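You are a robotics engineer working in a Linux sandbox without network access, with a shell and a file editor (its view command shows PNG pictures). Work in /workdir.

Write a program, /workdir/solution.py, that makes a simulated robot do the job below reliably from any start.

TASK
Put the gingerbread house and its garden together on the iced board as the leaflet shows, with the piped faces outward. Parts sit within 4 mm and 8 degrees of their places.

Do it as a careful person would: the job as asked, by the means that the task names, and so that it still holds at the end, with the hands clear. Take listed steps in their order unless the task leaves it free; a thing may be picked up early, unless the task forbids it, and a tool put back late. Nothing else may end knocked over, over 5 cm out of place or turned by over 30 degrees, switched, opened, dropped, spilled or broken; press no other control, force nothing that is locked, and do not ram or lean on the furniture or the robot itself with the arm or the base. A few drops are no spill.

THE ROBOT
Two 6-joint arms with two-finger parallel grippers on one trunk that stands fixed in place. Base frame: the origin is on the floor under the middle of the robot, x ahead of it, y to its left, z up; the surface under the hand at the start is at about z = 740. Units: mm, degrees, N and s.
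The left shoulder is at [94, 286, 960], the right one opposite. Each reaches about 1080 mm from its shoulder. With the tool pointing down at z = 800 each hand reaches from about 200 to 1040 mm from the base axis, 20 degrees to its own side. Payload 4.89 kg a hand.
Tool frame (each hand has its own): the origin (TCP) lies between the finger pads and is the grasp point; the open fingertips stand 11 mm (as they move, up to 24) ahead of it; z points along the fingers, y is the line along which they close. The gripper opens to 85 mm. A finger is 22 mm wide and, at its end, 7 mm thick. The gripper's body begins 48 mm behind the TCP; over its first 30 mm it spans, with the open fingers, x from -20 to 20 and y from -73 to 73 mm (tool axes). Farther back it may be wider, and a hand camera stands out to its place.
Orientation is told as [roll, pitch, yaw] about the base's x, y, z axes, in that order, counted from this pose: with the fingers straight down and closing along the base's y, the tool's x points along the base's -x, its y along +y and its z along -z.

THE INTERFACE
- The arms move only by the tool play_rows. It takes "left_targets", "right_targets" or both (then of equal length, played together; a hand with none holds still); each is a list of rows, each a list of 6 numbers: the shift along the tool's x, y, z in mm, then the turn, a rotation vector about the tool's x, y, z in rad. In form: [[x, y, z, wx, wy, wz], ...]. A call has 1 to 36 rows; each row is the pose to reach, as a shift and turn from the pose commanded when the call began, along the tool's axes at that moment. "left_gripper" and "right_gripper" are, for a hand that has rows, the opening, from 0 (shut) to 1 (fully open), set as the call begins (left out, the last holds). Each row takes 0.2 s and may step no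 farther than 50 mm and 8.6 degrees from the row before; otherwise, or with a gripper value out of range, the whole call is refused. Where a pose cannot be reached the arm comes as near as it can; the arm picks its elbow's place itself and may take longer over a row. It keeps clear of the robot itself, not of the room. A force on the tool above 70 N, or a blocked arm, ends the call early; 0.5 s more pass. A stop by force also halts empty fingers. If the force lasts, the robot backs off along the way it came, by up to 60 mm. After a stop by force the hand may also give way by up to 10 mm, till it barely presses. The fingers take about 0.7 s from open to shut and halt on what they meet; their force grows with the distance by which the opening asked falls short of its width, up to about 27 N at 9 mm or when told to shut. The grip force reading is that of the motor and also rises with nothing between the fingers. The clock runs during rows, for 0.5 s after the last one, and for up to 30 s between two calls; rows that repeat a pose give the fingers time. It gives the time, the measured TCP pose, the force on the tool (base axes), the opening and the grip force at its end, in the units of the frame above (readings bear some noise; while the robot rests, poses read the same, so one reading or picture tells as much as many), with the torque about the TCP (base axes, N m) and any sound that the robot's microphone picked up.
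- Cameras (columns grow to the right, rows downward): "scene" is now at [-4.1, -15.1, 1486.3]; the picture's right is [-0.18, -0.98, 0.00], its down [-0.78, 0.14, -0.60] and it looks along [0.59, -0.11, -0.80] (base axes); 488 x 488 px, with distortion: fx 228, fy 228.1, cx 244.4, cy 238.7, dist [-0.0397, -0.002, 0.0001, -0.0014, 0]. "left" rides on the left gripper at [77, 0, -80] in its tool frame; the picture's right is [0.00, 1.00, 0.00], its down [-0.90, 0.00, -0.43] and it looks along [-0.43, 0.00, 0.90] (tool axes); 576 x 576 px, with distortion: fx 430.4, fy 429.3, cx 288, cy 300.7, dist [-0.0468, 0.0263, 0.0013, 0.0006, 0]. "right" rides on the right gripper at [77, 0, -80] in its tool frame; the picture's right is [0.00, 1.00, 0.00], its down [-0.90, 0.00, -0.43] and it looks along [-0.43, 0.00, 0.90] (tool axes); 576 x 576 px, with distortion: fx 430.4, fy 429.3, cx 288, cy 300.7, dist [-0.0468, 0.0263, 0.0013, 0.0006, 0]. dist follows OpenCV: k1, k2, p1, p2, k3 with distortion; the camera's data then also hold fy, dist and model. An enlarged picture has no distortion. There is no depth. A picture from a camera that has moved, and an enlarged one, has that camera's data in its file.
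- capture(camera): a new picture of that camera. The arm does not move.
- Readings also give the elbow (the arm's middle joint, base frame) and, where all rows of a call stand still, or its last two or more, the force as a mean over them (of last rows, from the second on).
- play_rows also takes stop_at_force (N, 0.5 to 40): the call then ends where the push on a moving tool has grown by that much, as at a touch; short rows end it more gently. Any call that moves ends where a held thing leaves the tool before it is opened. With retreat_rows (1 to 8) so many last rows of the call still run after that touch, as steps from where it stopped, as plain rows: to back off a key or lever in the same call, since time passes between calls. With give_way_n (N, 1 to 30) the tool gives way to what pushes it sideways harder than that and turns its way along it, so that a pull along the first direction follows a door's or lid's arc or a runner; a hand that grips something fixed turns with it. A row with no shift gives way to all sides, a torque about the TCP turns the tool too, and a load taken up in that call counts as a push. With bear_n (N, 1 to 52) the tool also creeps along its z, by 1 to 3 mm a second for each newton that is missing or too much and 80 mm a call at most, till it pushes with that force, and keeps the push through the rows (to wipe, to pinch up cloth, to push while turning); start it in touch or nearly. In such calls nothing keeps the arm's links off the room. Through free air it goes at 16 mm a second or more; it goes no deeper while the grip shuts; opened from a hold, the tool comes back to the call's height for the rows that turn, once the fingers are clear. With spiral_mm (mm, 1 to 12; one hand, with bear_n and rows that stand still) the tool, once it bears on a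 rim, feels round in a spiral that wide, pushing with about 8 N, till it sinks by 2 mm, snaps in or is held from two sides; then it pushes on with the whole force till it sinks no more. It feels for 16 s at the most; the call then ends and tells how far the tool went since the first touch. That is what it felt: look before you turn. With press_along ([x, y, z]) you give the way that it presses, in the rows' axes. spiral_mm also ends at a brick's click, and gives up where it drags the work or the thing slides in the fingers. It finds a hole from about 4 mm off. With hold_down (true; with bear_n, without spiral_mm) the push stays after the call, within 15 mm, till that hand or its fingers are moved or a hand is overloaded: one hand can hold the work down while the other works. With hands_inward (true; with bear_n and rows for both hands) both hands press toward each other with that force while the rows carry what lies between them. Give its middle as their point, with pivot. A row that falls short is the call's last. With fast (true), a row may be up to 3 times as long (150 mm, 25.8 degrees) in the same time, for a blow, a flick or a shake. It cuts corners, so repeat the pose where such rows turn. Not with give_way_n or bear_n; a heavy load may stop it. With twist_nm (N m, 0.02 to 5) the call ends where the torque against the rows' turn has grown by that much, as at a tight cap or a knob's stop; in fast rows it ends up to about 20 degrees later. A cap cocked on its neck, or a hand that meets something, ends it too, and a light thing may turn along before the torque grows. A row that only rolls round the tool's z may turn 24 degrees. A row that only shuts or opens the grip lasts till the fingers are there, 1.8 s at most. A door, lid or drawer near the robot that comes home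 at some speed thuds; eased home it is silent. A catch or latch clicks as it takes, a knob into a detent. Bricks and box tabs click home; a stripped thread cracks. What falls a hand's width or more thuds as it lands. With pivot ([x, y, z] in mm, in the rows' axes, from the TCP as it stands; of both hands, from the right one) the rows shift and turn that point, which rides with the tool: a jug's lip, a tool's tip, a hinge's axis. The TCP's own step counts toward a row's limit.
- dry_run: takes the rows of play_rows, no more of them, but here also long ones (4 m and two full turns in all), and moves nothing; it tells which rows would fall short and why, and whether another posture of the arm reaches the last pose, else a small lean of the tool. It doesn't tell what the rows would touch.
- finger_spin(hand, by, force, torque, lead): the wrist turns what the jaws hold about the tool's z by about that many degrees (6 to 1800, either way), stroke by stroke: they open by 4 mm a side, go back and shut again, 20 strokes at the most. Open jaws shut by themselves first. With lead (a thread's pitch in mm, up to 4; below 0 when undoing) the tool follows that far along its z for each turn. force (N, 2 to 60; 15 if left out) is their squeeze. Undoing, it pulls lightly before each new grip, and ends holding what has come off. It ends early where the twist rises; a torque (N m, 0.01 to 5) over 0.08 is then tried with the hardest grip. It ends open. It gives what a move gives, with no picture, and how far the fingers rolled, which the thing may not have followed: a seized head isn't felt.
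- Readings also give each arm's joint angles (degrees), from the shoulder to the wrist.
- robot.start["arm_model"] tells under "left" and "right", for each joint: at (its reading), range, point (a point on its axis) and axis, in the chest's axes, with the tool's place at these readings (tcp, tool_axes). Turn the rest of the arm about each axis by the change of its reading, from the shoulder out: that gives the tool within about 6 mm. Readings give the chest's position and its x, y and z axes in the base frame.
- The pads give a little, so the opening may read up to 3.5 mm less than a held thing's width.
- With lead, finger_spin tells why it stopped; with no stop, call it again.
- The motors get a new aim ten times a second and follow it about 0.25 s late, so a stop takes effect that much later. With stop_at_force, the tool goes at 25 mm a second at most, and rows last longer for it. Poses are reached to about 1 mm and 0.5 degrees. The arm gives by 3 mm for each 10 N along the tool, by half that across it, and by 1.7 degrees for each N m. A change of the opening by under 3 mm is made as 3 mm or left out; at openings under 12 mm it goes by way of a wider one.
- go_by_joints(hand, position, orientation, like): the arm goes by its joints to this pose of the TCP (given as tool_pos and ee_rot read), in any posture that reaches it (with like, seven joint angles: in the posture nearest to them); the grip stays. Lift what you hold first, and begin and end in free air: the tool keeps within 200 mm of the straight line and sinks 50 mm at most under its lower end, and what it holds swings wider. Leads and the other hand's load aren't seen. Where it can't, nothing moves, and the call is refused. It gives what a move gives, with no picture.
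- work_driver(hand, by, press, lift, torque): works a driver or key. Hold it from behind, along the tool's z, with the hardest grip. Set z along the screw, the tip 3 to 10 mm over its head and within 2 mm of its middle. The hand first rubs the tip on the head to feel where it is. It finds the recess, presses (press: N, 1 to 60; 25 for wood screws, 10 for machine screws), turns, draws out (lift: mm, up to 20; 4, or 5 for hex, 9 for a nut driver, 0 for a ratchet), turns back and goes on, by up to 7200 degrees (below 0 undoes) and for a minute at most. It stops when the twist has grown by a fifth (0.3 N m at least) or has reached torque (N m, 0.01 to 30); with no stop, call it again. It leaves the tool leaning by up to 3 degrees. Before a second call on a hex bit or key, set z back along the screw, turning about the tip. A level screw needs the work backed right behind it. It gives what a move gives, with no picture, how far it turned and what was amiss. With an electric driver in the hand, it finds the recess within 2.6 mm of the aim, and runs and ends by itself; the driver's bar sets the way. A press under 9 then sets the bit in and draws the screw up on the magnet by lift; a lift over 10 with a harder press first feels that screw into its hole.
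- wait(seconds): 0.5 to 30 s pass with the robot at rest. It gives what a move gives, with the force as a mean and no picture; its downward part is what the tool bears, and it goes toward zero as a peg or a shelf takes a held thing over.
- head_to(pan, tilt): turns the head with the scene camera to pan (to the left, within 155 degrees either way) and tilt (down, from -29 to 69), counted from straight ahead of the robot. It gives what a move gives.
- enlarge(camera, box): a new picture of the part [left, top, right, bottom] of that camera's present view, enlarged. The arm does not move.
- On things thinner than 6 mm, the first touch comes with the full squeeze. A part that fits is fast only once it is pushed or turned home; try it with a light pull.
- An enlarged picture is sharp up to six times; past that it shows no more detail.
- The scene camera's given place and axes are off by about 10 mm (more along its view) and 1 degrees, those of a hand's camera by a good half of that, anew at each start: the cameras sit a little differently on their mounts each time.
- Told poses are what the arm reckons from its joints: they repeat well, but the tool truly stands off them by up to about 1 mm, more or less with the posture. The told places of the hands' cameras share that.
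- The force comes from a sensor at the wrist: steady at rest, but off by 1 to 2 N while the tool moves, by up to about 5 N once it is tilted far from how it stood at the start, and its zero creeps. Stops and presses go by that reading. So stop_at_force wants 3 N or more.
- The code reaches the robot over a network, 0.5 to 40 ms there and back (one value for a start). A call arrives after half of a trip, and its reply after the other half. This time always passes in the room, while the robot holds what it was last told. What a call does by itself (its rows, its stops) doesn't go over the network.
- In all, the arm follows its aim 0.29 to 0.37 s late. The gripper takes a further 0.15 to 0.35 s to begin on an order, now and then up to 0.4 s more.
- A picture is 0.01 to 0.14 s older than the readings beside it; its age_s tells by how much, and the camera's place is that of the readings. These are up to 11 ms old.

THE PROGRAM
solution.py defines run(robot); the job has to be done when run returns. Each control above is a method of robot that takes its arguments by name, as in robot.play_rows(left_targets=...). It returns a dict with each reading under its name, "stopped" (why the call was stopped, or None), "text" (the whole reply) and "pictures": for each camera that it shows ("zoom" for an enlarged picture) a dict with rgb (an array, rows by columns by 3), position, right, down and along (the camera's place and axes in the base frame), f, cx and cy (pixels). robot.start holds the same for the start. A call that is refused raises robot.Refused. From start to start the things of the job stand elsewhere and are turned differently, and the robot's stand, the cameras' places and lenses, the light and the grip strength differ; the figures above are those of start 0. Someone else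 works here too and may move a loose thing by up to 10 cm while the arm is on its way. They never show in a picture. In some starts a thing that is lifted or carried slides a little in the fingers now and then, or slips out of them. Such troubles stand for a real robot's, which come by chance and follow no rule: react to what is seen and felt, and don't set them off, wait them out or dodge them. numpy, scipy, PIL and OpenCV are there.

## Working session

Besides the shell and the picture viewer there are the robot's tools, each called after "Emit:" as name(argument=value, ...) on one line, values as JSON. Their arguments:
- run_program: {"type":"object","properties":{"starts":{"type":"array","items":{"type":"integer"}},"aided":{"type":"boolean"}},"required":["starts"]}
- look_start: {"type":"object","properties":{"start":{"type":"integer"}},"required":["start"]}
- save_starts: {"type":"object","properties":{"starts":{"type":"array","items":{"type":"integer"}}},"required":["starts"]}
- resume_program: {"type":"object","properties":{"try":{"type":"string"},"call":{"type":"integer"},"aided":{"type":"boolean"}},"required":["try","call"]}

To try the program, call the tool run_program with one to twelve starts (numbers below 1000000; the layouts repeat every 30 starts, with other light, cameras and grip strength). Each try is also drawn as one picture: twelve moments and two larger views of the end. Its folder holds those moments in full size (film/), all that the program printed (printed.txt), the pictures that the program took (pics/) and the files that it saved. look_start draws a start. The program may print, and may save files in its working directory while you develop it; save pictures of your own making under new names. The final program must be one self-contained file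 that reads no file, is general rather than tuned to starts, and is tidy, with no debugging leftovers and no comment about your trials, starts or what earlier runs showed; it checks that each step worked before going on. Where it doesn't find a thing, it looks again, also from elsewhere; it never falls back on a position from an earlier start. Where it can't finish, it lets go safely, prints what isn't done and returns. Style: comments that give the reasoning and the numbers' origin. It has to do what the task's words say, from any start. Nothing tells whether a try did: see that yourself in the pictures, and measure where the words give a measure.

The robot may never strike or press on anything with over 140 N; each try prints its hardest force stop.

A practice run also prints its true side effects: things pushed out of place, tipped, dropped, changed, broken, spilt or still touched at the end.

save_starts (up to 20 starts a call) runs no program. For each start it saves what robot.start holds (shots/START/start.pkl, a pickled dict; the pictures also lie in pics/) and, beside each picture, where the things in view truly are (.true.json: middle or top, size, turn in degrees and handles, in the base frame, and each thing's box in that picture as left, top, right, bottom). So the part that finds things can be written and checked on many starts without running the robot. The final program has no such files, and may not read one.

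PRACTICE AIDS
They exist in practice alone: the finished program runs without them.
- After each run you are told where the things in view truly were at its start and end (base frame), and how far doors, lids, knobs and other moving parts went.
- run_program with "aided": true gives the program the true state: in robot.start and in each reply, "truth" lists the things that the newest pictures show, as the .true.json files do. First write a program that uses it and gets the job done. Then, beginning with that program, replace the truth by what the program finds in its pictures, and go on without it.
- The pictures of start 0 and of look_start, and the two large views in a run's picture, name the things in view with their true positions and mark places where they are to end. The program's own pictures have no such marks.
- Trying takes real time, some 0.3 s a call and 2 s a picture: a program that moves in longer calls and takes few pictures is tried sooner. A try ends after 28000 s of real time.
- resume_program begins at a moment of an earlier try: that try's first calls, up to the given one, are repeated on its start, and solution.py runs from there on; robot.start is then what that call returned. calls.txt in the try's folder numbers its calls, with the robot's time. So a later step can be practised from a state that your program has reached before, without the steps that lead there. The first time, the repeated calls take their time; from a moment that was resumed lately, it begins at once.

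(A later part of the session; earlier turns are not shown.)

```bash
cd /workdir && cat src/e_plan.py
```

```text
# ------------------------------------------------------------------ planning
# A part goes from rest to rest in one hand. Where no single grasp suits both its rest and its place, it is
# set down on a rack in between and taken anew. Costs are plain scores: 1 is a slight drawback.

BACK = 55.0   # the empty hand comes and goes this far along its fingers
REGRASP = 7.0

# The tool's pose in the part's frame, the part's width between the pads, and the jaws' opening to come and go.
Grasp = collections.namedtuple("Grasp", "tool width opening cost")
# A pose of the part at rest, and the shifts (base axes) by which it leaves that pose; the first just frees it.
Seat = collections.namedtuple("Seat", "pose way cost")
Move = collections.namedtuple("Move", "hand grasp take put last")


def grasps_at(tips, width, cost, play=9):
    """The two grasps, camera on either side, whose fingertips stand at a pose with z against the approach."""
    tool = tips @ frame(DOWN) @ shift(0, 0, -tip_reach(width))
    return [Grasp(tool @ turn(Z, angle), width, width + play, cost) for angle in (0, 180)]


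def rims(part, leans, step):
    """Poses on a biscuit's outline from which -z leads into it, side by side for each lean of that way."""
    for lean, aside in itertools.product(leans, range(-60, 61, step)):
        start = shift(part.middle) @ turn(Y, lean) @ shift(aside, 0, 200)
        entry = part.cast(start[:3, 3], -start[None, :3, 2])[0][0]
        if np.isfinite(entry):
            yield lean, aside, start @ shift(0, 0, -entry)


def contact(part, tips):
    """The points of a pad that touch a biscuit's face; each stands for 4 mm2."""
    pad = apply(tips, np.mgrid[-10:11:2, 0:1, 1:37:2].reshape(3, -1).T)
    return pad[part.distance(pad) < 0]


def biscuit_grasps(part):
    """Grasps of the two faces, all round the upper outline; large pad contact near the middle is best."""
    grasps = []
    fine = part.kind == "fence"  # it has the least room, so it gets the most choice and the narrowest jaws
    for lean, _, rim in rims(part, np.arange(-60, 61, 7.5 if fine else 15), 5 if fine else 10):
        for tips in (rim @ shift(0, 0, -depth) for depth in (11, 15, 20, 26, 32)):
            touching = contact(part, tips)
            if len(touching) >= 40 and touching[:, 2].min() > 16:
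                cost = (lean / 40) ** 2 + (touching[:, 0].mean() / 30) ** 2 + 150 / len(touching)
                grasps += grasps_at(tips, 7, cost, 6 if fine else 9)
    return grasps


def rim_grasps(part):
    """For a fallen biscuit: grasps of the faces from any side.

    The hand can't come in level under an overhang. It comes at a slant, and the biscuit tips up as the jaws close.
    """
    grasps = []
    for _, aside, rim in rims(part, range(0, 360, 15), 10):
        for depth, slant in ((13, 0), (22, 0), (11, 15), (11, -15), (11, 28), (11, -28)):
            area, skew = len(contact(part, rim @ shift(0, 0, -depth))), depth * np.tan(np.radians(slant))
            if area >= 40:
                grasps += grasps_at(rim @ turn(X, slant) @ shift(0, -skew / 2, -depth), 7,
                                    (aside / 25) ** 2 + 150 / area + abs(slant) / 5, round(7 + abs(skew) / 2))
    return grasps


def edge_grasps(part):
    """For a fallen biscuit: grasps of two opposite edges, from above a face."""
    grasps = []
    for face, across, aside in itertools.product((90, -90), (0, 90), range(-40, 41, 4)):
        start = shift(part.middle) @ turn(X, face) @ turn(Z, across) @ shift(aside, 0, 0)
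        points = apply(inv(start), skin(part))
        inner, outer = (points[np.abs(points[:, 0]) < half, 1] for half in (5, 12))
        # The widest place has to be in the middle of the pads, or they would squeeze the biscuit out.
        if len(inner) and 15 < np.ptp(outer) < min(np.ptp(inner) + 0.1, 76):
            for lean, depth in itertools.product((0, 15, -15, 30, -30), (1.8, 5, 10)):
                tips = start @ shift(0, (outer.min() + outer.max()) / 2, abs(lean) / 20 - depth) @ turn(Y, lean)
                grasps += grasps_at(tips @ shift(-8 * np.sign(lean), 0, 0), np.ptp(outer).round(1),
                                    2 + (aside / 12) ** 2 + abs(lean) / 10 + 4 / depth + 40 / np.ptp(outer))
    return grasps


def candy_grasps():
    """The pads' lowest corner reaches only a little past the middle, as the roofs' edges stand there."""
    grasps = []
    for x, lean, roll in itertools.product((0, -20, 20, -45, 45), range(-45, 46, 15), range(-30, 31, 15)):
        for depth, cost in ((4 + abs(lean) / 25, 0), (2.5, 4)):  # the shallow ones take it from the ground
            tips = turn(X, roll) @ shift(x, 0, -depth) @ turn(Y, lean) @ shift(-11 * np.sign(lean), 0, 0)
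            grasps += grasps_at(tips, 10, cost + (lean / 25) ** 2 + (roll / 20) ** 2 + (x / 40) ** 2)
    return grasps


def lollipop_grasps():
    """Grasps of the ball. To stand a lying lollipop up, the hand takes it at a slant, pointing along the stick."""
    grasps = []
    for lean in (0, 12, -12, 24, -24, 36, -36):
        grasps += grasps_at(turn(Y, lean) @ shift(0, 0, -14), 23, (lean / 25) ** 2)
    for swing, lean in itertools.product(range(0, 360, 15), (0, 12, 22, 30, 38, 46, 54)):
        if abs(np.sin(np.radians(swing))) < 0.9:  # else the stick would meet a pad
            # The pad's lower corner stays 2.3 mm above the ground. Shallow grasps, also with one finger
            # raised, are for a ball that lies against an edge.
            inset = (BALL - 2.3) / (np.cos(np.radians(lean)) + np.sin(np.radians(lean)))
            for roll, depth in ((0, inset), (0, 4.5), (16, 4), (-16, 4))[:4 if lean < 40 else 1]:
                tips = inv(LYING) @ turn(Z, swing) @ turn(Y, -lean) @ turn(X, roll)
                cost = 0.5 + (lean / 50) ** 2 + 4 * np.sin(np.radians(swing)) ** 2 + (3 if depth < 5 else 0)
                grasps += grasps_at(tips @ shift(11 - inset, 0, -depth), 23, cost)
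    # The nearer the stick comes to the line of sight, the more of it the ball hides from the hand's camera.
    angles = [np.degrees(np.arccos(unit(apply(grasp.tool, CAMERA[:3, 3]))[2])) for grasp in grasps]
    return [grasp._replace(cost=grasp.cost + max(55 - angle, 0) / 6) for grasp, angle in zip(grasps, angles)]


@functools.lru_cache(None)
def grasps_of(part, fallen=False):
    if part.biscuit:
        grasps = rim_grasps(part) + edge_grasps(part) if fallen else biscuit_grasps(part)
    else:
        grasps = candy_grasps() if part.kind == "candy" else lollipop_grasps()
    return [g for g in grasps if gripper(g.opening).distance(apply(inv(g.tool), skin(part))).min() > 0.5]


def straight_up(pose, height, cost=0.0):
    return Seat(pose, np.array([Z * height, Z * (height + 18)]), cost)


def lolls(part, pose):
    """Whether this is a lollipop that lies on its side."""
    return part.kind == "lollipop" and pose[2, 2] < 0.9


def seats_at(part, pose, height=17):
    """The seats that are one and the same rest, as the part's shape doesn't tell them apart."""
    pose = shift(0, 0, max(TABLE - apply(pose, part.corners)[:, 2].min(), 0)) @ pose  # if it was seen a little too low
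    if lolls(part, pose):
        side = unit(np.cross(pose[:3, 2], Z))
        pose = frame(np.c_[np.cross(side, pose[:3, 2]), side, pose[:3, 2]], pose[:3, 3])
    elif part.kind == "lollipop":
        return [straight_up(shift(pose[:3, 3]) @ turn(Z, angle), height) for angle in range(0, 360, 15)]
    if part.kind == "candy":
        side = unit(np.cross(Z, pose[:3, 0]))
        pose = frame(np.c_[pose[:3, 0], side, np.cross(pose[:3, 0], side)], pose[:3, 3])
        return [straight_up(pose @ turn(Z, end) @ turn(X, roll), height) for end in (0, 180) for roll in (0, -15, 15)]
    return [straight_up(same, height) for same in (pose, part.upended(pose))[:1 + (part.kind == "roof")]]


def final_seats(part, place):
    """How a part may be let go so that it ends at its place."""
    if part.kind == "gable":  # it comes down past the whole height of the walls
        return seats_at(part, place, 74)
    if part.kind == "candy":  # the fingers can't follow it all the way into the ridge
        return seats_at(part, shift(0, 0, 5) @ place)
    if part.kind == "roof":  # with its top raised, a finger under it clears the other roof
        return [straight_up(place @ turn(X, angle), 14, angle / 8) for angle in range(0, 25, 4)]
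    if part.kind == "fence":
        # It may come in level under the roofs' overhang, lean away from them, and drop the last few mm.
        front = -place[:3, 1] * 35
        ways = ([Z * 17, Z * 35], [Z * 17, front + Z * 17, front + Z * 50])
        return [Seat(shift(0, 0, short) @ place @ turn(X, lean), np.array(way) - Z * short,
                     (short + lean + len(way)) / 3) for short, lean, way in itertools.product((0, 4), (0, 4), ways)]
    return seats_at(part, place)


def spare_rests(part, racks, others, spots):
    """Free places where the part can wait for a new grasp: on the racks, or at bare `spots` of the table."""
    garden = racks[1].pose
    if part.kind == "lollipop":
        poses = [garden @ shift(x, -60, RACK_FLOOR + STICK) for x in (-40, 40)]
        poses += [shift(spot + Z * BALL) @ turn(Z, angle) @ LYING
                  for spot in (*apply(garden, [(0, -60, RACK_FLOOR)]), *spots) for angle in range(0, 360, 20)]
    elif part.kind == "candy":
        poses = [garden @ shift(x, y, 24) for x in (-40, 40) for y in (0, 60, 120)]
    else:
        slots = [rack.pose @ shift(x, y, RACK_FLOOR) for rack in racks for y in rack.slots
                 for x in ((0,) if part.half[0] > 30 else (-45, 0, 45))]
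        poses = [slot @ turn(Z, angle) for slot in slots for angle in (0, 180)]
    loose = [body for body in others if body not in racks]
    return [seats_at(part, pose) for pose in poses
            if clearance(apply(shift(0, 0, 9) @ pose, skin(part)), 0, loose, 8) >= 8
            and (pose[2, 2] > 0.9 or clearance(apply(shift(0, 0, 4) @ pose, skin(part)), 0, racks, 3) >= 3)]


def strain(hand, tools):
    """The cost of reaching tool poses: endless out of reach, and growing toward the joints' limits."""
    joints = joints_for(hand, tools)
    room = np.minimum(joints - JOINT_LOW, JOINT_HIGH - joints)
    return np.where(in_range(joints), np.sum((1 - room / (20, 20, 20, 20, 20, 4)).clip(0) ** 2, -1) * 2, np.inf)


def reach_costs(hand, tools, seat, shunned):
    """The costs of coming to a seat and leaving it, for tool poses in the part's frame.

    `shunned` lists the hands and tool poses at which something has gone wrong.
    """
    at = seat.pose @ tools
    costs = strain(hand, np.array([at, at @ shift(0, 0, -BACK), *(shift(v) @ at for v in seat.way)])).max(0) + seat.cost
    for tool in (tool for other, tool in shunned if other == hand):
        costs += 6 * (np.sum(((at - tool) / (0.4, 0.4, 0.4, 15)) ** 2, (1, 2)) < 1)
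    return costs


def crowding(hand, grasp, seat, others):
    """The cost of how near arm and hand come to other things at a seat, empty and loaded; endless if too near."""
    tool = seat.pose @ grasp.tool
    empty = [tool @ shift(0, 0, -back) for back in (0, 12, 30, BACK)]
    corners = np.r_[[np.zeros(3)], seat.way]
    loaded = [tool] + [shift(a + (b - a) * k) @ tool for a, b in zip(corners, corners[1:]) for k in (0.5, 1)]
    room = 8.0
    for poses, every in (([tool], 5), ([tool], 1), (empty[1:], 1), (loaded, 1)):
        points = skin(gripper(grasp.width if poses is loaded else grasp.opening))[::every]
        # The fingertips' places are known best; all behind them gets a margin.
        room = clearance(swept(points, poses), np.where(points[:, 2] > 16, 0, 1.0), others, room)
        if room < 0.5:
            return np.inf
        if every > 1:
            arm = arm_clearance(hand, joints_for(hand, np.array([tool, empty[-1], loaded[-1]])), others, 35)
            if arm < 4:
                return np.inf
    return 10 / (room + 0.5) - 10 / 8.5 + 100 / arm - 100 / 35


def plan_moves(part, goal, spares, others, shunned=(), at_first=None):
    """The cheapest moves that bring a part, from its rest or from a hand, to a seat of the goal, and their cost.

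    This is Dijkstra's search over rests and grasps. Crowding is slow to work out, so that is only done when a
    candidate comes to the front of the queue. With `at_first`, the first move is made among these bodies instead,
    and only to a spare rest.
    """
    holds = [part.hold(), part.grasp] if part.hand else []
    grasps = holds + grasps_of(part)
    tools = np.array([grasp.tool for grasp in grasps])
    rests = [[] if part.hand else seats_at(part, part.pose), goal, *spares]
    seats = [seat for rest in rests for seat in rest]
    rest_of = np.repeat(np.arange(len(rests)), [len(rest) for rest in rests])
    cost = np.zeros((2, len(grasps), len(seats)))
    for (h, hand), (s, seat) in itertools.product(enumerate(HANDS), enumerate(seats)):
        # With the fingers nearer to level than 25 degrees, the wrist would come too close to the table.
        cost[h, :, s] = np.where(tools[:, :, 2] @ seat.pose[2] < -0.42, reach_costs(hand, tools, seat, shunned), np.inf)
        if holds:  # a lollipop can be laid down as it was taken, however it has turned in the fingers since
            cost[h, 0 if lolls(part, seat.pose) else 1, s] = np.inf
    put_cost = np.where(rest_of == 0, np.inf, cost + np.where(rest_of == 1, 0, REGRASP))
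    ahead = put_cost.min(2)
    queue, order, done = [], itertools.count(), set()

    def push(total, guess, *entry):
        if np.isfinite(total + guess):
            heapq.heappush(queue, (total + guess, next(order), total, guess, *entry))

    def take_from(rest, total, path):
        for h, g, s in np.argwhere(np.isfinite(cost + ahead[..., None]) & (rest_of == rest)):
            if g >= len(holds):
                push(total + grasps[g].cost + cost[h, g, s], ahead[h, g], False, (*path, (h, g, s)))

    @functools.lru_cache(None)
    def crowded(h, g, s, early):
        return np.inf if early and rest_of[s] == 1 else crowding(HANDS[h], grasps[g], seats[s], early or others)

    for g in range(len(holds)):
        push(0.0, 0.0, True, ((HANDS.index(part.hand), g, 0),))
    take_from(0, 0.0, ())
    while queue:
        _, _, total, guess, checked, path = heapq.heappop(queue)
        h, g, s = path[-1]
        holding = len(path) % 2
        early = tuple(at_first) if at_first and len(path) <= 2 else None
        state = (h, g, bool(early)) if holding else rest_of[s]
        if state in done:
            continue
        if not checked:
            push(total + crowded(h, g, s, early), guess, True, path)
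            continue
        done.add(state)
        if holding:
            for s in np.flatnonzero(np.isfinite(put_cost[h, g])):
                push(total + put_cost[h, g, s], 0.0, False, (*path, (h, g, s)))
        elif state == 1:
            return total, [Move(HANDS[h], grasps[g], seats[s], seats[to], rest_of[to] == 1)
                           for (h, g, s), (_, _, to) in zip(path[::2], path[1::2])]
        else:
            take_from(state, total, path)
    return np.inf, []


def plan_handover(part, giver, held, others):
    """Where in the air a hand can offer a biscuit that it has in some grasp, and a good grasp for the other hand.

    Returns the giver's tool pose and that grasp, or None.
    """
    taker, rng = OTHER[giver], np.random.default_rng(0)
    poses = np.tile(np.eye(4), (3000, 1, 1))  # of the part, with its middle over the kit and higher than the leaflet
    poses[:, :3, :3] = Rotation.random(len(poses), rng).as_matrix()
    poses[:, :3, 3] = rng.uniform((560, -120, 1020), (760, 120, 1160), (len(poses), 3)) - poses[:, :3, :3] @ part.middle

    def effort(hand, tools):
        cost = np.maximum(strain(hand, tools), strain(hand, tools @ shift(0, 0, -2 * BACK)))
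        return np.where(tools[:, 2, 2] < 0.1, cost, np.inf)

    # A biscuit that stands out level from the fingers may swing down.
    lever = poses[:, :2, :3] @ (part.middle - apply(held.tool, (0, 0, 15)))
    offers = effort(giver, poses @ held.tool) + np.linalg.norm(lever, axis=1) / 15
    poses, offers = poses[offers < 5], offers[offers < 5]
    ranked = []
    for grasp in sorted(grasps_of(part), key=lambda grasp: grasp.cost):
        tool, points = inv(held.tool) @ grasp.tool, skin(gripper(grasp.opening))
        room = gripper(held.opening).distance(apply(tool, points)).min()
        if room > 3.5:
            apart = [shift(0, 0, back) @ tool for back in (15, 40)] + [tool @ shift(0, 0, -back) for back in (15, 40)]
            room = min(room, gripper(held.opening).distance(swept(points, apart).reshape(-1, 3)).min())
        if room > 3.5:
            costs = offers + effort(taker, poses @ grasp.tool) + grasp.cost + 20 / room
            ranked += [(costs[i], poses[i], grasp) for i in np.argsort(costs)[:8] if np.isfinite(costs[i])]
        if len(ranked) > 200:
            break
    for _, pose, grasp in sorted(ranked, key=lambda entry: entry[0]):
        tools = {giver: pose @ held.tool, taker: pose @ grasp.tool}
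        limbs = {hand: [arm_at(hand, tool), Body("gripper", gripper(40).solids, pose=tool)] for hand, tool in tools.items()}
        if all(arm_clearance(hand, joints_for(hand, np.array([tool, tool @ shift(0, 0, -2 * BACK)])),
                             others + limbs[OTHER[hand]], 45) >= 45 for hand, tool in tools.items()):
            return tools[giver], grasp
    return None


def plan_rescue(part, others, shunned):
    """A move that lifts a biscuit by whatever grasp will do, to hand it over; None if there is none."""
    if part.hand:
        return Move(part.hand, part.grasp, None, None, False)
    grasps, ranked = grasps_of(part, True), []
    tools, seats = np.array([grasp.tool for grasp in grasps]), seats_at(part, part.pose, 70)
    for hand in HANDS:
        costs = reach_costs(hand, tools, seats[0], shunned) + [grasp.cost for grasp in grasps]
        ranked += [(costs[g], hand, grasps[g]) for g in np.flatnonzero(np.isfinite(costs))]
    best, move = np.inf, None
    for cost, hand, grasp in sorted(ranked, key=lambda entry: entry[0]):
        cost += crowding(hand, grasp, seats[0], others) if cost < best else 0
        for seat in seats if cost < best else ():
            held = grasp._replace(tool=inv(seat.pose) @ seats[0].pose @ grasp.tool)
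            if plan_handover(part, hand, held, others):
                best, move = cost, Move(hand, held, seat, None, False)
                break
    return move


def open_spots(kit, count=5):
    """Places on the table amid the kit, well apart, with room for a lollipop and the fingers round it."""
    hull = ConvexHull(np.concatenate([apply(body.pose, body.corners)[:, :2] for body in kit])).equations
    grid = np.array([(x, y, TABLE) for x in range(300, 1000, 15) for y in range(-700, 700, 15)])
    grid = grid[(grid[:, :2] @ hull[:, :2].T + hull[:, 2]).max(1) < -30]
    room = np.min([body.distance(apply(inv(body.pose), grid + Z * 5)) - 25 * (body.name == "leaflet") for body in kit], 0)
    spots = []
    while len(spots) < count and room.max() > 32:
        spots.append(grid[room.argmax()])
        room[np.linalg.norm(grid - spots[-1], axis=1) < 110] = 0
    return spots


def raised(hand, joints, level):
    """The arm swung up about its shoulder, keeping the tool's attitude, until the TCP is at a level."""
    steps = joints - np.outer(np.arange(0, 60, 0.5), (0, 1, 0, 1, 0, 0))
    steps = steps[:max(1, np.argmin(np.r_[np.all((steps > JOINT_LOW - 1)[:, [1, 3]], 1), False]))]
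    return steps[np.argmax(np.r_[skeleton(hand, steps[:-1])[0][:, 2, 3] >= level, True])]


def between(hand, start, end):
    """Joint angles after one posture up to another, so close that the tool steps 35 mm or 7 degrees at most."""
    tools = skeleton(hand, np.linspace(start, end, 21))[0]
    most = max(max(distance / 35, angle / 7) for distance, angle in map(gap, tools, tools[1:]))
    return np.linspace(start, end, int(20 * most + 0.999) + 1)[1:]


def plan_route(hand, start, goal, points, bodies):
    """The tool poses of the lowest clear way up, across and down; None if there is none.

    `points` are those of the gripper and its load, in the tool frame.
    """
    def room(joints):
        finer = np.r_[joints, (joints[1:] + joints[:-1]) / 2]
        hand_room = min(clearance(apply(tool, points), 0, bodies, 30) for tool in skeleton(hand, finer)[0])
        return np.array([hand_room, arm_clearance(hand, finer, bodies, 30)])

    def climb(pose, level):
        """The way from a pose up to a level; it may be as tight as the pose itself is."""
        foot = joints_for(hand, pose)
        wanted = np.minimum(room(foot[None]) - 2, 6)
        for away in (0 * Z, 60 * Z, -60 * pose[:3, 2]):  # it swings at once, or first goes straight up, or backs off
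            knee = joints_for(hand, shift(away) @ pose)
            if np.isfinite(knee).all():
                leg = np.r_[[foot], between(hand, foot, knee), between(hand, knee, raised(hand, knee, level))]
                if np.all(room(leg) >= wanted):
                    return leg
        return None

    ends = joints_for(hand, np.array([start, goal]))
    if not np.isfinite(ends).all() or room(ends[1:]).min() < 0:
        return None
    for level in range(int(TABLE) + 200, int(TABLE) + 600, 40):
        up, down = climb(start, level), climb(goal, level)
        if up is not None and down is not None:
            across = np.r_[up[-1:], between(hand, up[-1], down[-1])]
            if np.all(room(across) >= 25):
                return skeleton(hand, np.r_[up[1:], across[1:-1], down[::-1]])[0]
    return None
```

```bash
cd /workdir && cat src/f_find.py src/g_robot.py
```

```text
# ------------------------------------------------------------------- searching
# To find a thing anywhere, the pictures are mapped onto level planes over all that the arms can reach.

CELL = 4.0
PLANE = np.stack(np.meshgrid(np.arange(150, 1250, CELL), np.arange(-850, 850, CELL), 0, indexing="ij"), -1)[:, :, 0]


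def plan_view(sight, shot, height):
    """The colours of a shot on the level plane at a height over the table, and where they are valid."""
    pixels = shot.pixels(apply(inv(sight.eye(shot)), PLANE + Z * (TABLE + height))).clip(-9, 9999).astype(np.float32)
    valid = np.ones(shot.size[::-1], np.uint8)
    for body in shot.limbs:
        for corners in (apply(sight.seen_from(shot, body), solid.corners) for solid in body.solids):
            if corners[:, 2].min() > 5:
                cv2.fillConvexPoly(valid, cv2.convexHull(shot.pixels(corners).astype(np.int32)), 0)
    valid = cv2.erode(valid, np.ones((21, 21), np.uint8), borderValue=0)
    return shot.colours(pixels), cv2.remap(valid, pixels[..., 0], pixels[..., 1], cv2.INTER_NEAREST)


def slopes(sight, shots, material, height):
    """Per cell of a plane, the direction in which a material's cue rises, as a vector up to 1 long."""
    # From afar, wood must be told from biscuit as well as from the table: it is the yellower of the two.
    feature, least = (lambda c: c[..., 1] - c[..., 2], 14) if material == "wood" else CUES[material]
    total, count = np.zeros((*PLANE.shape[:2], 2), np.float32), 0.3
    for shot in shots:
        colours, valid = plan_view(sight, shot, height)
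        slope = np.stack(np.gradient(cv2.GaussianBlur(feature(colours), (0, 0), 1.2)), -1) * valid[..., None]
        total += slope / np.sqrt(np.sum(slope ** 2, -1, keepdims=True) + (least / 3) ** 2)
        count = count + valid[..., None]
    return cv2.GaussianBlur((total / count).astype(np.float32), (0, 0), 0.8).transpose(2, 0, 1)


def peaks(scores, count, apart):
    """The indices of the highest points of a map that lie some cells apart."""
    scores = scores.copy()
    for _ in range(count):
        i, j = np.unravel_index(scores.argmax(), scores.shape)
        yield i, j
        scores[max(i - apart, 0):i + apart + 1, max(j - apart, 0):j + apart + 1] = -np.inf


def likely_poses(sight, shots, body, count=3):
    """Poses on the table at which the edges of a body's plainest material lie on steps of that material's cue."""
    material = {"board": "sheet", "leaflet": "ink"}.get(body.name, "wood")
    probes = []
    for solid in (*body.solids, *body.marks):
        for point, along in solid.edges[:, :2] if solid.material == material else ():
            across = unit(np.cross(along, Z))
            probes.append((point, across * np.sign(across @ (point - solid.corners.mean(0)))))
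    points, outward = np.moveaxis(np.random.default_rng(0).permutation(probes)[:90], 1, 0)
    heights = (points[:, 2] / 16).round() * 16
    rim = int(np.linalg.norm(points[:, :2], axis=1).max() / CELL) + 2
    maps = {h: np.pad(slopes(sight, shots, material, h), ((0, 0), (rim, rim), (rim, rim))) for h in set(heights)}
    rows, columns = PLANE.shape[:2]
    angles = np.arange(0, 360, 4)
    scores = np.zeros((len(angles), *PLANE[::2, ::2].shape[:2]), np.float32)
    for score, angle in zip(scores, angles):
        cells = (apply(turn(Z, angle), points) / CELL).round().astype(int) + rim
        for (i, j, _), (x, y, _), h in zip(cells, apply(turn(Z, angle), outward).tolist(), heights):
            slope = maps[h][:, i:i + rows:2, j:j + columns:2]
            score -= x * slope[0] + y * slope[1]
    return [shift(PLANE[2 * i, 2 * j] + Z * TABLE) @ turn(Z, angles[scores[:, i, j].argmax()])
            for i, j in peaks(scores.max(0), count, 2)]


def likely_balls(sight, shots, colour, area, count=4):
    """Places, in an area of the plane, of round spots that have more of a colour than nearly all around them."""
    weights = np.float32((1, -2, 1) if colour == "red" else (-0.2, 1.2, -1))
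    heights = BALL + np.array([0, RACK_FLOOR, 20])  # on the table, on a rack, on its rails or the board
    scores = []
    for height in heights:
        total, seen = 0, 1
        for shot in shots:
            colours, valid = plan_view(sight, shot, height)
            tint = cv2.GaussianBlur(colours @ weights, (0, 0), 0.9)
            ring = [np.roll(tint, (4.4 * heading(a)[:2]).round().astype(int), (0, 1)) for a in range(0, 360, 45)]
            total, seen = total + (tint - np.sort(ring, 0)[-2]).clip(0) * valid, seen + valid
        scores.append(total / seen * area)
    scores = np.array(scores)
    return [PLANE[i, j] + Z * (TABLE + heights[scores[:, i, j].argmax()]) for i, j in peaks(scores.max(0), count, 5)]


def streaks(sight, shot, ball, ways):
    """For directions from a lollipop's ball, how much like its stick the picture looks there.

    The stick is a pale bar that ends at the right length. It may be lighter or darker than what lies behind it,
    but unlike a shadow it has sharp edges. Where it would be in view and isn't, that counts against the direction.
    """
    def colours(points):
        return np.log(shot.colours(shot.pixels(points).clip(-9, 9999)) + 12)

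    def edge(points, outward):
        """From 0 to 1, how plainly the colour changes within 1 mm of some points, more than it does on either side."""
        profile = np.array([colours(points + outward * mm) for mm in np.arange(-3, 4) * 0.7])
        steps = np.linalg.norm(profile[2:] - profile[:-2], axis=-1)
        excess = (steps[1:-1].max(0) - 0.5 * (steps[0] + steps[-1]) - 0.015).clip(0)
        return excess / (excess + 0.05)

    pose = sight.seen_from(shot, ball)
    along = ways[:, None] @ pose[:3, :3].T
    ray = unit(pose[:3, 3] + along * STICK)
    aside = unit(cross(ray, along))
    onward = cross(aside, ray)
    # The tip's outline lies a little beyond its middle when it is seen at a slant.
    stick = pose[:3, 3] + (along * STICK + onward * 2.5 * np.abs(dot(along, ray))[..., None]) * np.linspace(0.3, 1, 12)[:, None]
    inner = colours(stick - onward * 1.5)
    # Warm light tints the stick, but then wood, whose rails are as wide as it is, shows still stronger colour.
    behind = np.minimum(*(np.ptp(colours(stick + side * aside * 5), axis=-1) for side in (-1, 1)))
    pale = ((np.maximum(behind, 0.75) - np.ptp(inner, axis=-1)) / 0.15).clip(0, 1)
    left, right = (edge(stick[:, :-1] + side * aside * 3, side * aside) for side in (-1, 1))
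    score = np.c_[(left + right + np.minimum(left, right)) / 3, 2 * edge(stick[:, -1:], onward)] * pale - 0.25
    # A coarse depth map round the ball tells which places are hidden.
    size = 1.5 * shot.f / pose[2, 3]
    cells, which = np.unique((shot.pixels(stick) / size).round() @ (1, 1j), return_inverse=True)
    pixels = np.c_[cells.real, cells.imag] * size
    depth = np.where(shot.shows(pixels, 6), sight.cast(shot, shot.rays(pixels))[0], 0)[which.reshape(score.shape)]
    seen = depth > np.linalg.norm(stick, axis=-1) - 1.5
    score[:, 2:] -= 3 * (np.linalg.norm(inner[:, 2:] - inner[:, 1:-1], axis=-1) - 0.2).clip(0, 0.3) * seen[:, 1:-1] * seen[:, :-2]
    return np.sum(score * seen, 1) * np.sqrt(1 - dot(along, ray)[:, 0] ** 2)  # a foreshortened bar proves less


def fit_lollipop(sight, shots, part, cameras, trust):
    """Fit the ball, turn the stick to the streak that runs from it, and fit the whole.

    The `cameras` are trued on the ball, so that each of them sees the stick start at the right place. To leave
    the old place of its tip, the stick needs a streak that is better by `trust`. Returns the share of the outline
    that matches.
    """
    ball = Body("ball", part.solids[:1], pose=shift(part.pose[:3, 3]), hand=part.hand)
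    others = Sight([ball if body is part else body for body in sight.bodies])
    others.mounts = sight.mounts
    pixels = int(max(6 * shot.f / np.linalg.norm(sight.seen_from(shot, ball)[:3, 3]) for shot in shots))
    others.fit(shots, [ball], {ball: (5, 1 if part.hand else 5, 5, 0, 0, 0), **cameras}, (pixels + 4, pixels // 2 + 3, 4, 2))
    old = unit(apply(part.pose, -Z * STICK) - ball.pose[:3, 3])
    k = np.arange(8000) + 0.5  # directions about 2.3 degrees apart
    ways = np.sqrt(1 - (1 - k / 4000) ** 2)[:, None] * heading(137.508 * k) + (k / 4000 - 1)[:, None] * Z
    ways = ways[ways @ old > (0.3 if trust else -1)]
    # The stick can't run into anything, but for a hole that it is in already.
    ends = apply(shots[0].tools[part.hand] @ ball.pose if part.hand else ball.pose, ways * (STICK - 4))
    room = [body.distance(apply(inv(body.pose), ends)) for body in sight.bodies
            if body.pose is not None and not body.hand and body is not part]
    ways = np.r_[[old], ways[np.min([ends[:, 2] - TABLE, *room], 0) > -1]]
    off = np.degrees(np.arccos((ways @ old).clip(-1, 1)))
    scores = sum(streaks(others, shot, ball, ways) for shot in shots)
    axis = -ways[np.argmax(scores - trust * np.minimum(off / 15, 1) ** 2)] @ part.pose[:3, :3]
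    part.set(ball.pose @ frame(part.pose[:3, :3]) @ turn(unit(np.cross(Z, axis)), np.degrees(np.arccos(min(axis[2], 1)))),
             part.carrier, part.hand)
    return sight.fit(shots, [part], {part: (0.5, 0.5, 0.5, 3, 3, 0)}, (5, 3, 2))[part]


class Traces:
    """Where a shot shows a material's colour that the known bodies don't account for (1), and where it doesn't (-1)."""

    def __init__(self, sight, shot, material):
        self.shot, self.eye = shot, sight.eye(shot)
        red, green, blue = np.moveaxis(shot.rgb, 2, 0)
        scale = shot.f / (self.eye[2, 3] - TABLE)  # pixels to the mm, roughly

        def patch(mm):
            return cv2.getStructuringElement(cv2.MORPH_ELLIPSE, [int(mm * scale / 2) * 2 + 3] * 2)

        redness = red - 2 * green + blue  # about nothing on white, grey and wood
        if material == "sugar":  # a narrow pale band, which its stripes make redder than what lies on either side
            band = cv2.morphologyEx(cv2.GaussianBlur(redness, (0, 0), 2 * scale), cv2.MORPH_TOPHAT, patch(22))
            hue = np.minimum((band - 5) / 4, (blue - 0.55 * red) / 15)
        elif material == "biscuit":  # it comes to 0.12 or more, and wood in shade to 0.03
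            hue = (redness / (red + green + blue + 30) - 0.07) / 0.035
        else:
            hue = (ratio(green, red) - 0.14) / 0.06
        whole = cv2.morphologyEx(hue.clip(-1, 1), cv2.MORPH_CLOSE, patch(7))  # over the piping
        self.piping = cv2.morphologyEx(np.log(blue + 25), cv2.MORPH_TOPHAT, patch(7)) > 0.3
        columns, rows = (np.arange(1, size, 3) for size in shot.size)
        depth, hit = sight.cast(shot, shot.rays(np.stack(np.meshgrid(columns, rows), -1).reshape(-1, 2)))
        known, depth = (np.kron(v.reshape(len(rows), -1), np.ones((3, 3)))[:shot.size[1], :shot.size[0]]
                        for v in (np.isin(hit, ("green",) if material == "green" else ("biscuit", "red")), np.minimum(depth, 9999)))
        self.known = cv2.dilate(known, patch(5)) > 0
        self.signs, self.depth = np.where(self.known, np.minimum(whole, 0), whole), cv2.erode(depth, patch(2))

    def at(self, points, values):
        """The values of a map at points of the base frame; 0 where a point is hidden or out of view."""
        seen = apply(inv(self.eye), points).astype(np.float32)
        pixels = self.shot.pixels(seen).round().astype(int)
        column, row = np.moveaxis(pixels.clip(0, self.shot.size - 1), -1, 0)
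        return values[row, column] * (self.shot.shows(pixels, 8) & (dot(seen, seen) < (self.depth[row, column] + 4) ** 2))


def inner_points(part, spacing, inset=0.0):
    """A grid on the part's middle plane."""
    xs, zs = (np.arange(-100, 130, spacing) + spacing / 3 for _ in range(2))
    grid = np.stack(np.meshgrid(xs, 0, zs), -1).reshape(-1, 3)
    return grid[np.max([part.distance(grid + inset * way) for way in (X, -X, Z, -Z)], 0) <= 0]


def likely_place(traces, part, area):
    """Where most of a part's colour is unaccounted for, in an area of the plane."""
    heights = np.array([6, 16, 28, 45, 70])
    scores = np.zeros((len(heights), *area.shape), np.float32)
    for score, height in zip(scores, heights):
        points = PLANE[area] + Z * (TABLE + height)
        score[area] = (sum(trace.at(points, trace.signs) for trace in traces) - 0.5).clip(0)
        score[:] = cv2.GaussianBlur(score, (0, 0), part.radius / 3 / CELL)
    k, i, j = np.unravel_index(scores.argmax(), scores.shape)
    return PLANE[i, j] + Z * (TABLE + heights[k])


def covering_poses(traces, part, place):
    """Poses near a place in which a part covers the traces best, found by a random search that narrows down."""
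    rng, flat = np.random.default_rng(0), part.kind != "candy"
    points = inner_points(part, part.radius / 12 if flat else 3) - part.middle

    def cover(turns, middles):
        spread = points @ turns.as_matrix().transpose(0, 2, 1) + middles[:, None]
        total = np.minimum(spread[..., 2].min(1) - TABLE, 0) / 10
        for trace in traces:  # each view counts by the area that the part has in it
            facing = np.abs(dot(turns.apply(Y), unit(middles - trace.eye[:3, 3]))) + 0.15 if flat else 1
            total = total + trace.at(spread, trace.signs).mean(1) * facing
        return total

    turns, middles = Rotation.random(600, rng), place + rng.normal(0, 0.2 * part.radius, (600, 3))
    scores = cover(turns, middles)
    for count, step in ((300, 0.2), (120, 0.12), (50, 0.07), (25, 0.04), (25, 0.02)):
        best = np.argsort(-scores)[:count]
        turns, middles, scores = turns[best], middles[best], scores[best]
        for _ in range(25):
            size = step * rng.random((count, 1)) * 2
            new = (Rotation.from_rotvec(size * rng.normal(size=(count, 3))) * turns,
                   middles + size * part.radius * 0.6 * rng.normal(size=(count, 3)))
            tried = cover(*new)
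            better = tried > scores
            turns[better], middles[better], scores[better] = new[0][better], new[1][better], tried[better]
    poses = []
    for k in np.argsort(-scores):
        pose = frame(turns[k].as_matrix(), middles[k]) @ shift(-part.middle)
        if all(pose[:3, 2 * flat] @ other[:3, 2 * flat] < 0.94 for other in poses):
            poses.append(pose)
    return poses[:4]


def find_fallen(sight, shots, traces, part, place):
    """Find a biscuit or the candy stick near a place, however it lies; tells whether that worked."""
    poses, tried = covering_poses(traces, part, place), []
    poses.append(part.upended(poses[0]))  # that covers nearly the same
    for pose in poses:
        part.set(pose, pivot=part.middle)
        share = sight.fit(shots, [part], {part: (4, 4, 4, 6, 6, 6)}, (8, 5, 3, 2))[part]
        signs = np.array([trace.at(apply(part.pose, inner_points(part, 3)), trace.signs) for trace in traces])
        tried.append((share + signs.sum() / max(np.abs(signs).sum(), signs.shape[1]), part.pose))
    score, pose = max(tried, key=lambda entry: entry[0])
    # The outline doesn't tell which way the piped face looks; piping covers at least 3% of that face.
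    points, piped = inner_points(part, 1.5, 4), 0
    for trace in traces if part.kind != "candy" else ():
        facing = unit(apply(pose, part.middle) - trace.eye[:3, 3]) @ pose[:3, 1]
        face = apply(pose, points - Y * 3.5 * np.sign(facing))
        piped += facing ** 3 * trace.at(face, (trace.piping - 0.02) * (trace.signs > 0)).sum()
    part.set(pose @ turn(Z, 180 * (piped < 0)) if score > 1.2 else None)
    part.debug = [round(t[0], 2) for t in tried], piped
    return part.pose is not None


def find_stand(sight, shots, body):
    """Find the board, a rack or the leaflet anywhere, with what it carries; tells whether that worked."""
    seen = [body] + [other for other in sight.bodies if other.carrier is body]
    angles = (0,) if body.name == "leaflet" else (0, 180)  # a half turn doesn't change the others' outlines
    mounts = sight.mounts
    tried = [(0.62, None, mounts)]  # the least share of the outlines that has to match
    for pose in likely_poses(sight, shots, body):
        for angle in angles:
            body.set(pose @ turn(Z, angle))
            sight.mounts = dict(mounts)
            shares = sight.fit(shots, seen, {body: (15, 15, 0, 0, 0, 5), **sight.doubts}, (12, 7, 4, 2))
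            tried.append((np.mean(list(shares.values())), body.pose, sight.mounts))
        if max(entry[0] for entry in tried) > 0.75:
            break
    _, body.local, sight.mounts = max(tried, key=lambda entry: entry[0])
    return body.pose is not None


# ------------------------------------------------------------------ controls


class Mishap(Exception):
    """A step didn't go as planned."""


class Lost(Mishap):
    """A thing isn't where it was thought to be."""


def polyline(corners, step):
    """Poses from the first corner through the others, at most `step` mm and 4 degrees apart."""
    poses = []
    for start, end in zip(corners, corners[1:]):
        distance, angle = gap(start, end)
        count, whole = int(max(distance / step, angle / 4)) + 1, to_step(inv(start) @ end)
        poses += [start @ from_step(whole * (i + 1) / count) for i in range(count)]
    return poses


class Arms:
    """The robot's controls, in poses of the base frame."""

    def __init__(self, robot):
        self.robot = robot
        self.read(robot.start)
        self.lenses = {camera: Shot(camera, picture) for camera, picture in robot.start["pictures"].items()}
        self.cameras = {hand: inv(self.tools[hand]) @ self.lenses[hand].told for hand in HANDS}

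    def read(self, reply):
        self.reading = reply
        self.tools = {hand: frame(Rotation.from_euler("xyz", reply[hand + "_ee_rot"], degrees=True).as_matrix() @ DOWN,
                                  reply[hand + "_tool_pos"]) for hand in HANDS}
        return reply["stopped"]

    def width(self, hand):
        return self.reading[hand + "_gripper_width"]

    def squeeze(self, hand):
        return self.reading[hand + "_grip_force"]

    def play(self, hand, poses, **options):
        """Pass through poses and rest at the last. Returns why the robot stopped short, if it did."""
        poses = [*poses, poses[-1]]
        for first in range(0, len(poses), 24):  # 24 rows of 7 degrees stay under half a turn
            rows = [to_step(inv(self.tools[hand]) @ pose).tolist() for pose in poses[first:first + 24]]
            if self.read(self.robot.play_rows(**{hand + "_targets": rows}, **options)):
                return self.reading["stopped"]
        return None

    def line(self, hand, goal, step=12.0, **options):
        return self.play(hand, polyline([self.tools[hand], goal], step), **options)

    @staticmethod
    def must(stopped):
        if stopped:
            raise Mishap(f"the arm stopped: {stopped}")

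    def settle(self, hand, goal):
        """Go to a pose and take out what the joints' play leaves over."""
        for _ in range(3):
            stopped = self.line(hand, goal)
            distance, angle = gap(self.tools[hand], goal)
            if stopped or distance + 1.5 * angle < 0.55:  # a degree counts as it does 85 mm from the TCP
                return stopped
        return None

    def feel_in(self, hand):
        """Bear down lightly and feel round for the slot."""
        self.read(self.robot.play_rows(**{hand + "_targets": [[0.0] * 6] * 5}, bear_n=5, spiral_mm=3,
                                       press_along=(-self.tools[hand][2, :3]).tolist()))

    def jaws(self, hand, opening):
        """Move the jaws. They may start late, so wait until they are there or stand still."""
        self.read(self.robot.play_rows(**{hand + "_targets": [[0.0] * 6] * 3, hand + "_gripper": opening / 85}))
        before = np.inf
        while abs(self.width(hand) - opening) > 1.2 and abs(self.width(hand) - before) > 0.5:
            before = self.width(hand)
            self.wait(0.5)

    def wait(self, seconds):
        self.read(self.robot.wait(seconds=seconds))

    def shoot(self, camera, box=None):
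        reply = self.robot.enlarge(camera=camera, box=box) if box else self.robot.capture(camera=camera)
        shot = Shot(camera, reply["pictures"]["zoom" if box else camera])
        if camera in HANDS:  # the camera's place is told more finely than the tool's
            self.tools[camera] = shot.told @ inv(self.cameras[camera])
        shot.tools = dict(self.tools)
        shot.limbs = [body for hand in HANDS
                      for body in (gripper(min(round(self.width(hand)), 85), hand), arm_at(hand, self.tools[hand]))]
        return shot
```

```bash
cd /workdir && cat src/h_cell.py
```

```text
# ----------------------------------------------------------- moving and looking
# One hand works while the other waits high at its own side and lends its camera. That second view matters:
# a hand's own camera sees the biscuit that it holds edge-on.

SIDE = {"left": 1, "right": -1}
AMID = np.array([750, 0, TABLE])  # the middle of what the hands reach
AHEAD = 25.6  # a hand's camera looks this much farther ahead than its fingers point
# Spreads for Sight.fit.
STANDING = (3, 3, 0.5, 0, 0, 1)         # a rack or the board, near where it was last seen
SLOTTED = (2.5, 1, 0.4, 3, 0.4, 1)      # a biscuit, in the play of its slot
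RESTING = {"candy": (3, 2, 2, 0, 2, 2), "roof": (2, 1, 1, 2, 1, 1)}
ASKANCE = (0.7, 0.7, 0.7, 0.12, 0.12, 0.12)  # a far camera, whose arm's errors show at that distance


def camera_at(place, azimuth, tilt):
    """The tool pose that puts its camera at a place, looking some degrees off straight down toward an azimuth."""
    return shift(place) @ turn(Z, azimuth) @ turn(Y, AHEAD - tilt) @ frame(DOWN) @ shift(-CAMERA[:3, 3])


class Cell:
    """The robot and the kit as far as it is known, with the ways of moving among it and of seeing it."""

    def __init__(self, robot):
        self.arms = Arms(robot)
        self.board, self.racks = make_board(), [make_house_rack(), make_garden_rack()]
        self.kit = [self.board, *self.racks, make_leaflet()]
        self.parts = make_parts(*self.racks)
        self.sight = Sight(self.kit + self.parts)
        self.homes = {}

    def obstacles(self, without=None):
        return [body for body in self.sight.bodies if body.pose is not None and not body.hand and body is not without]

    def load(self, hand):
        return next((part for part in self.parts if part.hand == hand), None)

    def limbs(self, hand, tool):
        """A gripper and its arm at a pose, as obstacles."""
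        return [Body("gripper", gripper(round(self.arms.width(hand))).solids, pose=tool), arm_at(hand, tool)]

    def route(self, hand, goal):
        points, load = skin(gripper(round(self.arms.width(hand))))[::2], self.load(hand)
        if load:
            points = np.r_[points, apply(load.pose, skin(load))]
        bodies = self.obstacles() + self.limbs(OTHER[hand], self.arms.tools[OTHER[hand]])
        return plan_route(hand, self.arms.tools[hand], goal, points, bodies)

    def travel(self, hand, goal):
        """Take a hand, with what it holds, up, across and down to a pose."""
        poses = self.route(hand, goal)
        if poses is None:
            raise Mishap(f"the {hand} hand has no clear way")
        self.arms.must(self.arms.play(hand, poses))

    def watch(self, hand, point):
        """Take a hand to its lookout, out of the other's way, with a point well within its picture."""
        place = np.array([450, 500 * SIDE[hand], 1330])
        ray = point - place
        now = self.arms.tools[hand] @ CAMERA
        if np.linalg.norm(now[:3, 3] - place) > 20 or unit(ray) @ now[:3, 2] < np.cos(np.radians(13)):
            tilt = np.degrees(np.arccos(-unit(ray)[2]))
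            self.travel(hand, camera_at(place, np.clip(bearing(ray), -110, 110), min(tilt + 5, 60)))
        if self.arms.width(hand) < 80 and not self.load(hand):  # shut fingers would stand in the picture's middle
            self.arms.jaws(hand, 85)

    def close_up(self, camera, point, radius):
        """An enlarged picture of what lies within a radius of a point; six times is the most that is sharp."""
        lens = self.arms.lenses[camera]
        told = self.arms.tools[camera] @ self.arms.cameras[camera] if camera in HANDS else lens.told
        seen = apply(inv(told @ self.sight.mounts[camera]), point)
        half = np.clip(radius * lens.f / seen[2], lens.size[0] / 12, lens.size[0] / 2 - 1)
        middle = lens.pixels(seen).clip(half, lens.size - half)
        return self.arms.shoot(camera, np.r_[middle - half, middle + half].round().tolist())

    def look(self, hand, point, radius=110):
        """Pictures of a place from the working hand, from the other hand and from the head."""
        return [self.arms.shoot(hand), self.close_up(OTHER[hand], point, radius), self.close_up("scene", point, radius)]

    def stand_under(self, pose):
        """The board or the rack that lies under a pose, if any."""
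        return next((body for body in self.kit[:3]
                     if np.all(np.abs(apply(inv(body.pose), pose[:3, 3])[:2]) < body.half[:2])), None)

    def fit(self, shots, part, stands, spread, reaches=(16, 9, 4, 2)):
        """Fit a part and some stands, with what they carry; all but the first picture may be slightly askance.

        Returns the shares of the outlines that match.
        """
        cameras = {shot.camera: ASKANCE for shot in shots[1:]}
        free = {**{stand: STANDING for stand in stands}, **cameras}
        bodies = [body for body in self.sight.bodies if body is not part and (body in free or body.carrier in free)]
        for stand in stands:  # the errors of single postures and of partial views mustn't add up
            stand.set(self.homes[stand])
        mounts = dict(self.sight.mounts)
        if part.kind == "lollipop":
            shares = self.sight.fit(shots, bodies, free, reaches)
            # A ball that stands free can only have its stick in the hole beneath it.
            shares[part] = fit_lollipop(self.sight, shots, part, cameras, 5 if part.hand or lolls(part, part.pose) else 30)
        else:
            shares = self.sight.fit(shots, [part, *bodies], {part: spread, **free}, reaches)
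        self.sight.mounts = mounts
        for stand in stands:  # but it may have been nudged
            step = to_step(inv(self.homes[stand]) @ stand.pose) * (1, 1, 0, 0, 0, 1)
            self.homes[stand] = self.homes[stand] @ from_step(step * 0.2 * (shares[stand] > 0.65))
        return shares

    def tour(self, hand, poses, point):
        """Pictures from those of some poses to which there is a way, while the other hand watches a point."""
        self.watch(OTHER[hand], point)
        shots = []
        for pose in poses:
            way = self.route(hand, pose)
            if way is not None:
                self.arms.must(self.arms.play(hand, way))
                shots.append(self.arms.shoot(hand))
        return shots

    def overviews(self):
        """Batches of pictures of the table from high above; each batch is from other places than the last."""
        batches = [[(560, 90, 0, 22), (600, 330, 0, 32), (450, 500, -50, 42)],
                   [(520, 450, 40, 32), (600, 200, -35, 10), (450, 500, -75, 25)],
                   [(640, 0, 20, 25), (500, 300, 90, 15), (450, 500, -20, 30)]]
        for batch in batches:
            poses = {hand: [camera_at((x, y * SIDE[hand], 1340), azimuth * SIDE[hand], tilt)
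                            for x, y, azimuth, tilt in batch] for hand in HANDS}
            yield [shot for hand in HANDS for shot in self.tour(hand, poses[hand], AMID)]

    def outlooks(self, hand, point, distance, bodies, room):
        """Poses with room round hand and arm, from which the hand's camera shows a point at a distance."""
        poses = [camera_at((0, 0, 0), azimuth, tilt)
                 for azimuth in range(-150, 151, 25) for tilt in (-10, 5, 20, 35, 50, 62)]
        poses = np.array([shift(point - apply(pose @ CAMERA, (0, -0.1 * distance, distance))) @ pose for pose in poses])
        return [pose for pose in poses[strain(hand, poses) < 1]
                if clearance(apply(pose, skin(gripper(85))), 0, bodies, room) >= room
                and arm_clearance(hand, joints_for(hand, pose[None]), bodies, room) >= room]

    def views(self, hand, point, distance, count):
        """Some outlooks on a point, with the wrist turned as differently as can be."""
        poses, chosen = self.outlooks(hand, point, distance, self.obstacles(), 40), [frame(DOWN)]
        while poses and len(chosen) <= count:
            chosen.append(max(poses, key=lambda pose: min(gap(pose, other)[1] for other in chosen)))
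        return sorted(chosen[1:], key=lambda pose: joints_for(hand, pose)[5])

    def circle(self, point):
        """Pictures of a place from near by, from three sides."""
        hands = [hand for hand in HANDS if not self.load(hand)]
        hand = min(hands, key=lambda hand: np.linalg.norm(point - shoulder_of(hand)))
        return self.tour(hand, self.views(hand, point, 280, 3), point)

    def peer(self, part, tool):
        """Bring the idle hand round from its lookout, if it can then see a part that is held at a pose much better."""
        idle, pose = OTHER[part.hand], tool @ part.pose
        bodies = self.obstacles() + self.limbs(part.hand, tool)
        points, middle = apply(pose, part.edges[::7, 0]), apply(pose, part.middle)
        own = unit(apply(tool, CAMERA[:3, 3]) - middle)

        def worth(outlook):
            """The share of the part in view, less where the view repeats the hand's own or takes a biscuit edge-on."""
            eye = apply(outlook, CAMERA[:3, 3])
            view, rays = unit(eye - middle), unit(points - eye)
            hit = np.min([body.cast(apply(inv(body.pose), eye), rays @ body.pose[:3, :3])[0] for body in bodies], 0)
            facing = 1 if part.kind in ("lollipop", "candy") else 0.3 + abs(view @ pose[:3, 1])
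            return np.mean(hit > np.linalg.norm(points - eye, axis=1) - 1) * np.linalg.norm(cross(view, own)) * facing

        least = 2 * worth(self.arms.tools[idle])
        for outlook in sorted(self.outlooks(idle, middle, 400, bodies, 70), key=worth, reverse=True) if least < 0.8 else ():
            poses = self.route(idle, outlook) if worth(outlook) > least else None
            if poses is not None:
                self.arms.must(self.arms.play(idle, poses))
                return

    def survey(self):
        """Find the kit, and measure the hand cameras' mounts on it."""
        for hand in HANDS:  # nothing is known yet, so the hands first rise clear of the table
            self.arms.must(self.arms.line(hand, shift(0, 0, max(1200 - self.arms.tools[hand][2, 3], 0))
                                          @ self.arms.tools[hand], 35))
        far = []
        for batch in self.overviews():
            far += batch
            if all([body.pose is not None or find_stand(self.sight, far, body) for body in self.kit]):
                break
        else:
            raise Mishap("the board, a rack or the leaflet is nowhere to be seen")
        near = []
        for hand in HANDS[::-1]:
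            rack = min(self.racks, key=lambda body: np.linalg.norm(body.pose[:3, 3] - shoulder_of(hand)))
            for body, count in ((rack, 3), (self.board, 2)):
                near += self.tour(hand, self.views(hand, body.pose[:3, 3] + Z * 30, 330, count), self.board.pose[:3, 3])
        free = {**{body: (5, 5, 0.3, 0, 0, 1) for body in self.kit}, **{hand: self.sight.doubts[hand] for hand in HANDS}}
        self.watch(HANDS[0], self.board.pose[:3, 3])
        self.sight.fit(far + near, self.obstacles(), free, (14, 8, 4, 2))
        for radius in (900, 400):  # the head's camera is first aimed roughly, on a wide picture
            head = [self.close_up("scene", self.board.pose[:3, 3], radius)]
            self.sight.fit(head, self.obstacles(), {"scene": self.sight.doubts["scene"]}, (14, 9, 6, 4, 2))
        self.sight.doubts = {}
        self.homes = {body: body.pose for body in self.kit}
        for part in self.parts:
            if part.pose is None and not self.find(part, far + near):
                self.search(part, self.board.pose[:3, 3])

    def search(self, part, point):
        """Look the table over again for stands that have been moved, and for a part that was lost near a point."""
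        shots = []
        for i, batch in enumerate(self.overviews()):
            shots += batch
            for body in self.kit:
                pose, seen = body.pose, [other for other in self.obstacles(part) if body in (other, other.carrier)]
                shares = self.sight.fit(shots, seen, {body: (3, 3, 0, 0, 0, 1)})
                if np.mean(list(shares.values())) < 0.55 and not find_stand(self.sight, shots, body):
                    body.set(pose)
                self.homes[body] = body.pose
            if part.hand or self.find(part, shots):
                return
            shots += self.circle(self.kit[i].pose[:3, 3] if i else np.r_[point[:2], TABLE + FLOOR])
            if self.find(part, shots):
                return
        raise Lost(f"the {part.name} is nowhere to be seen")

    def surroundings(self):
        """The cells of the plane within 200 mm of the board or a rack. What stands farther off is not the kit's."""
        points = PLANE.reshape(-1, 3) + Z * TABLE
        far = np.min([body.distance(apply(inv(body.pose), points)) for body in self.kit[:3]], 0)
        return far.reshape(PLANE.shape[:2]) < 200

    def find_lollipop(self, part, shots):
        for place in likely_balls(self.sight, shots, part.materials[0], self.surroundings()):
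            part.set(shift(place))
            if fit_lollipop(self.sight, shots, part, {}, 0) > 0.55:
                near = self.circle(part.pose[:3, 3])  # from afar, other round things look much the same
                if near and fit_lollipop(self.sight, near, part, {}, 0) > 0.6:
                    return True
        part.set(None)
        return False

    def find(self, part, shots):
        if part.kind == "lollipop":
            return self.find_lollipop(part, shots)
        # The outline doesn't tell which way the piped face looks, but a part that fell back can't have turned round.
        rests = [rest[0].pose for rest in spare_rests(part, self.racks, self.obstacles(part), [])]
        poses = [pose for pose in (*rests, self.board.pose @ part.place) if pose[:, 1] @ part.pose[:, 1] > 0]
        poses.sort(key=lambda pose: gap(pose, part.pose)[0])
        found = find_among(self.sight, shots, part, [part.pose, *poses[:3]])
        part.set(part.pose, self.stand_under(part.pose))
        return found
```

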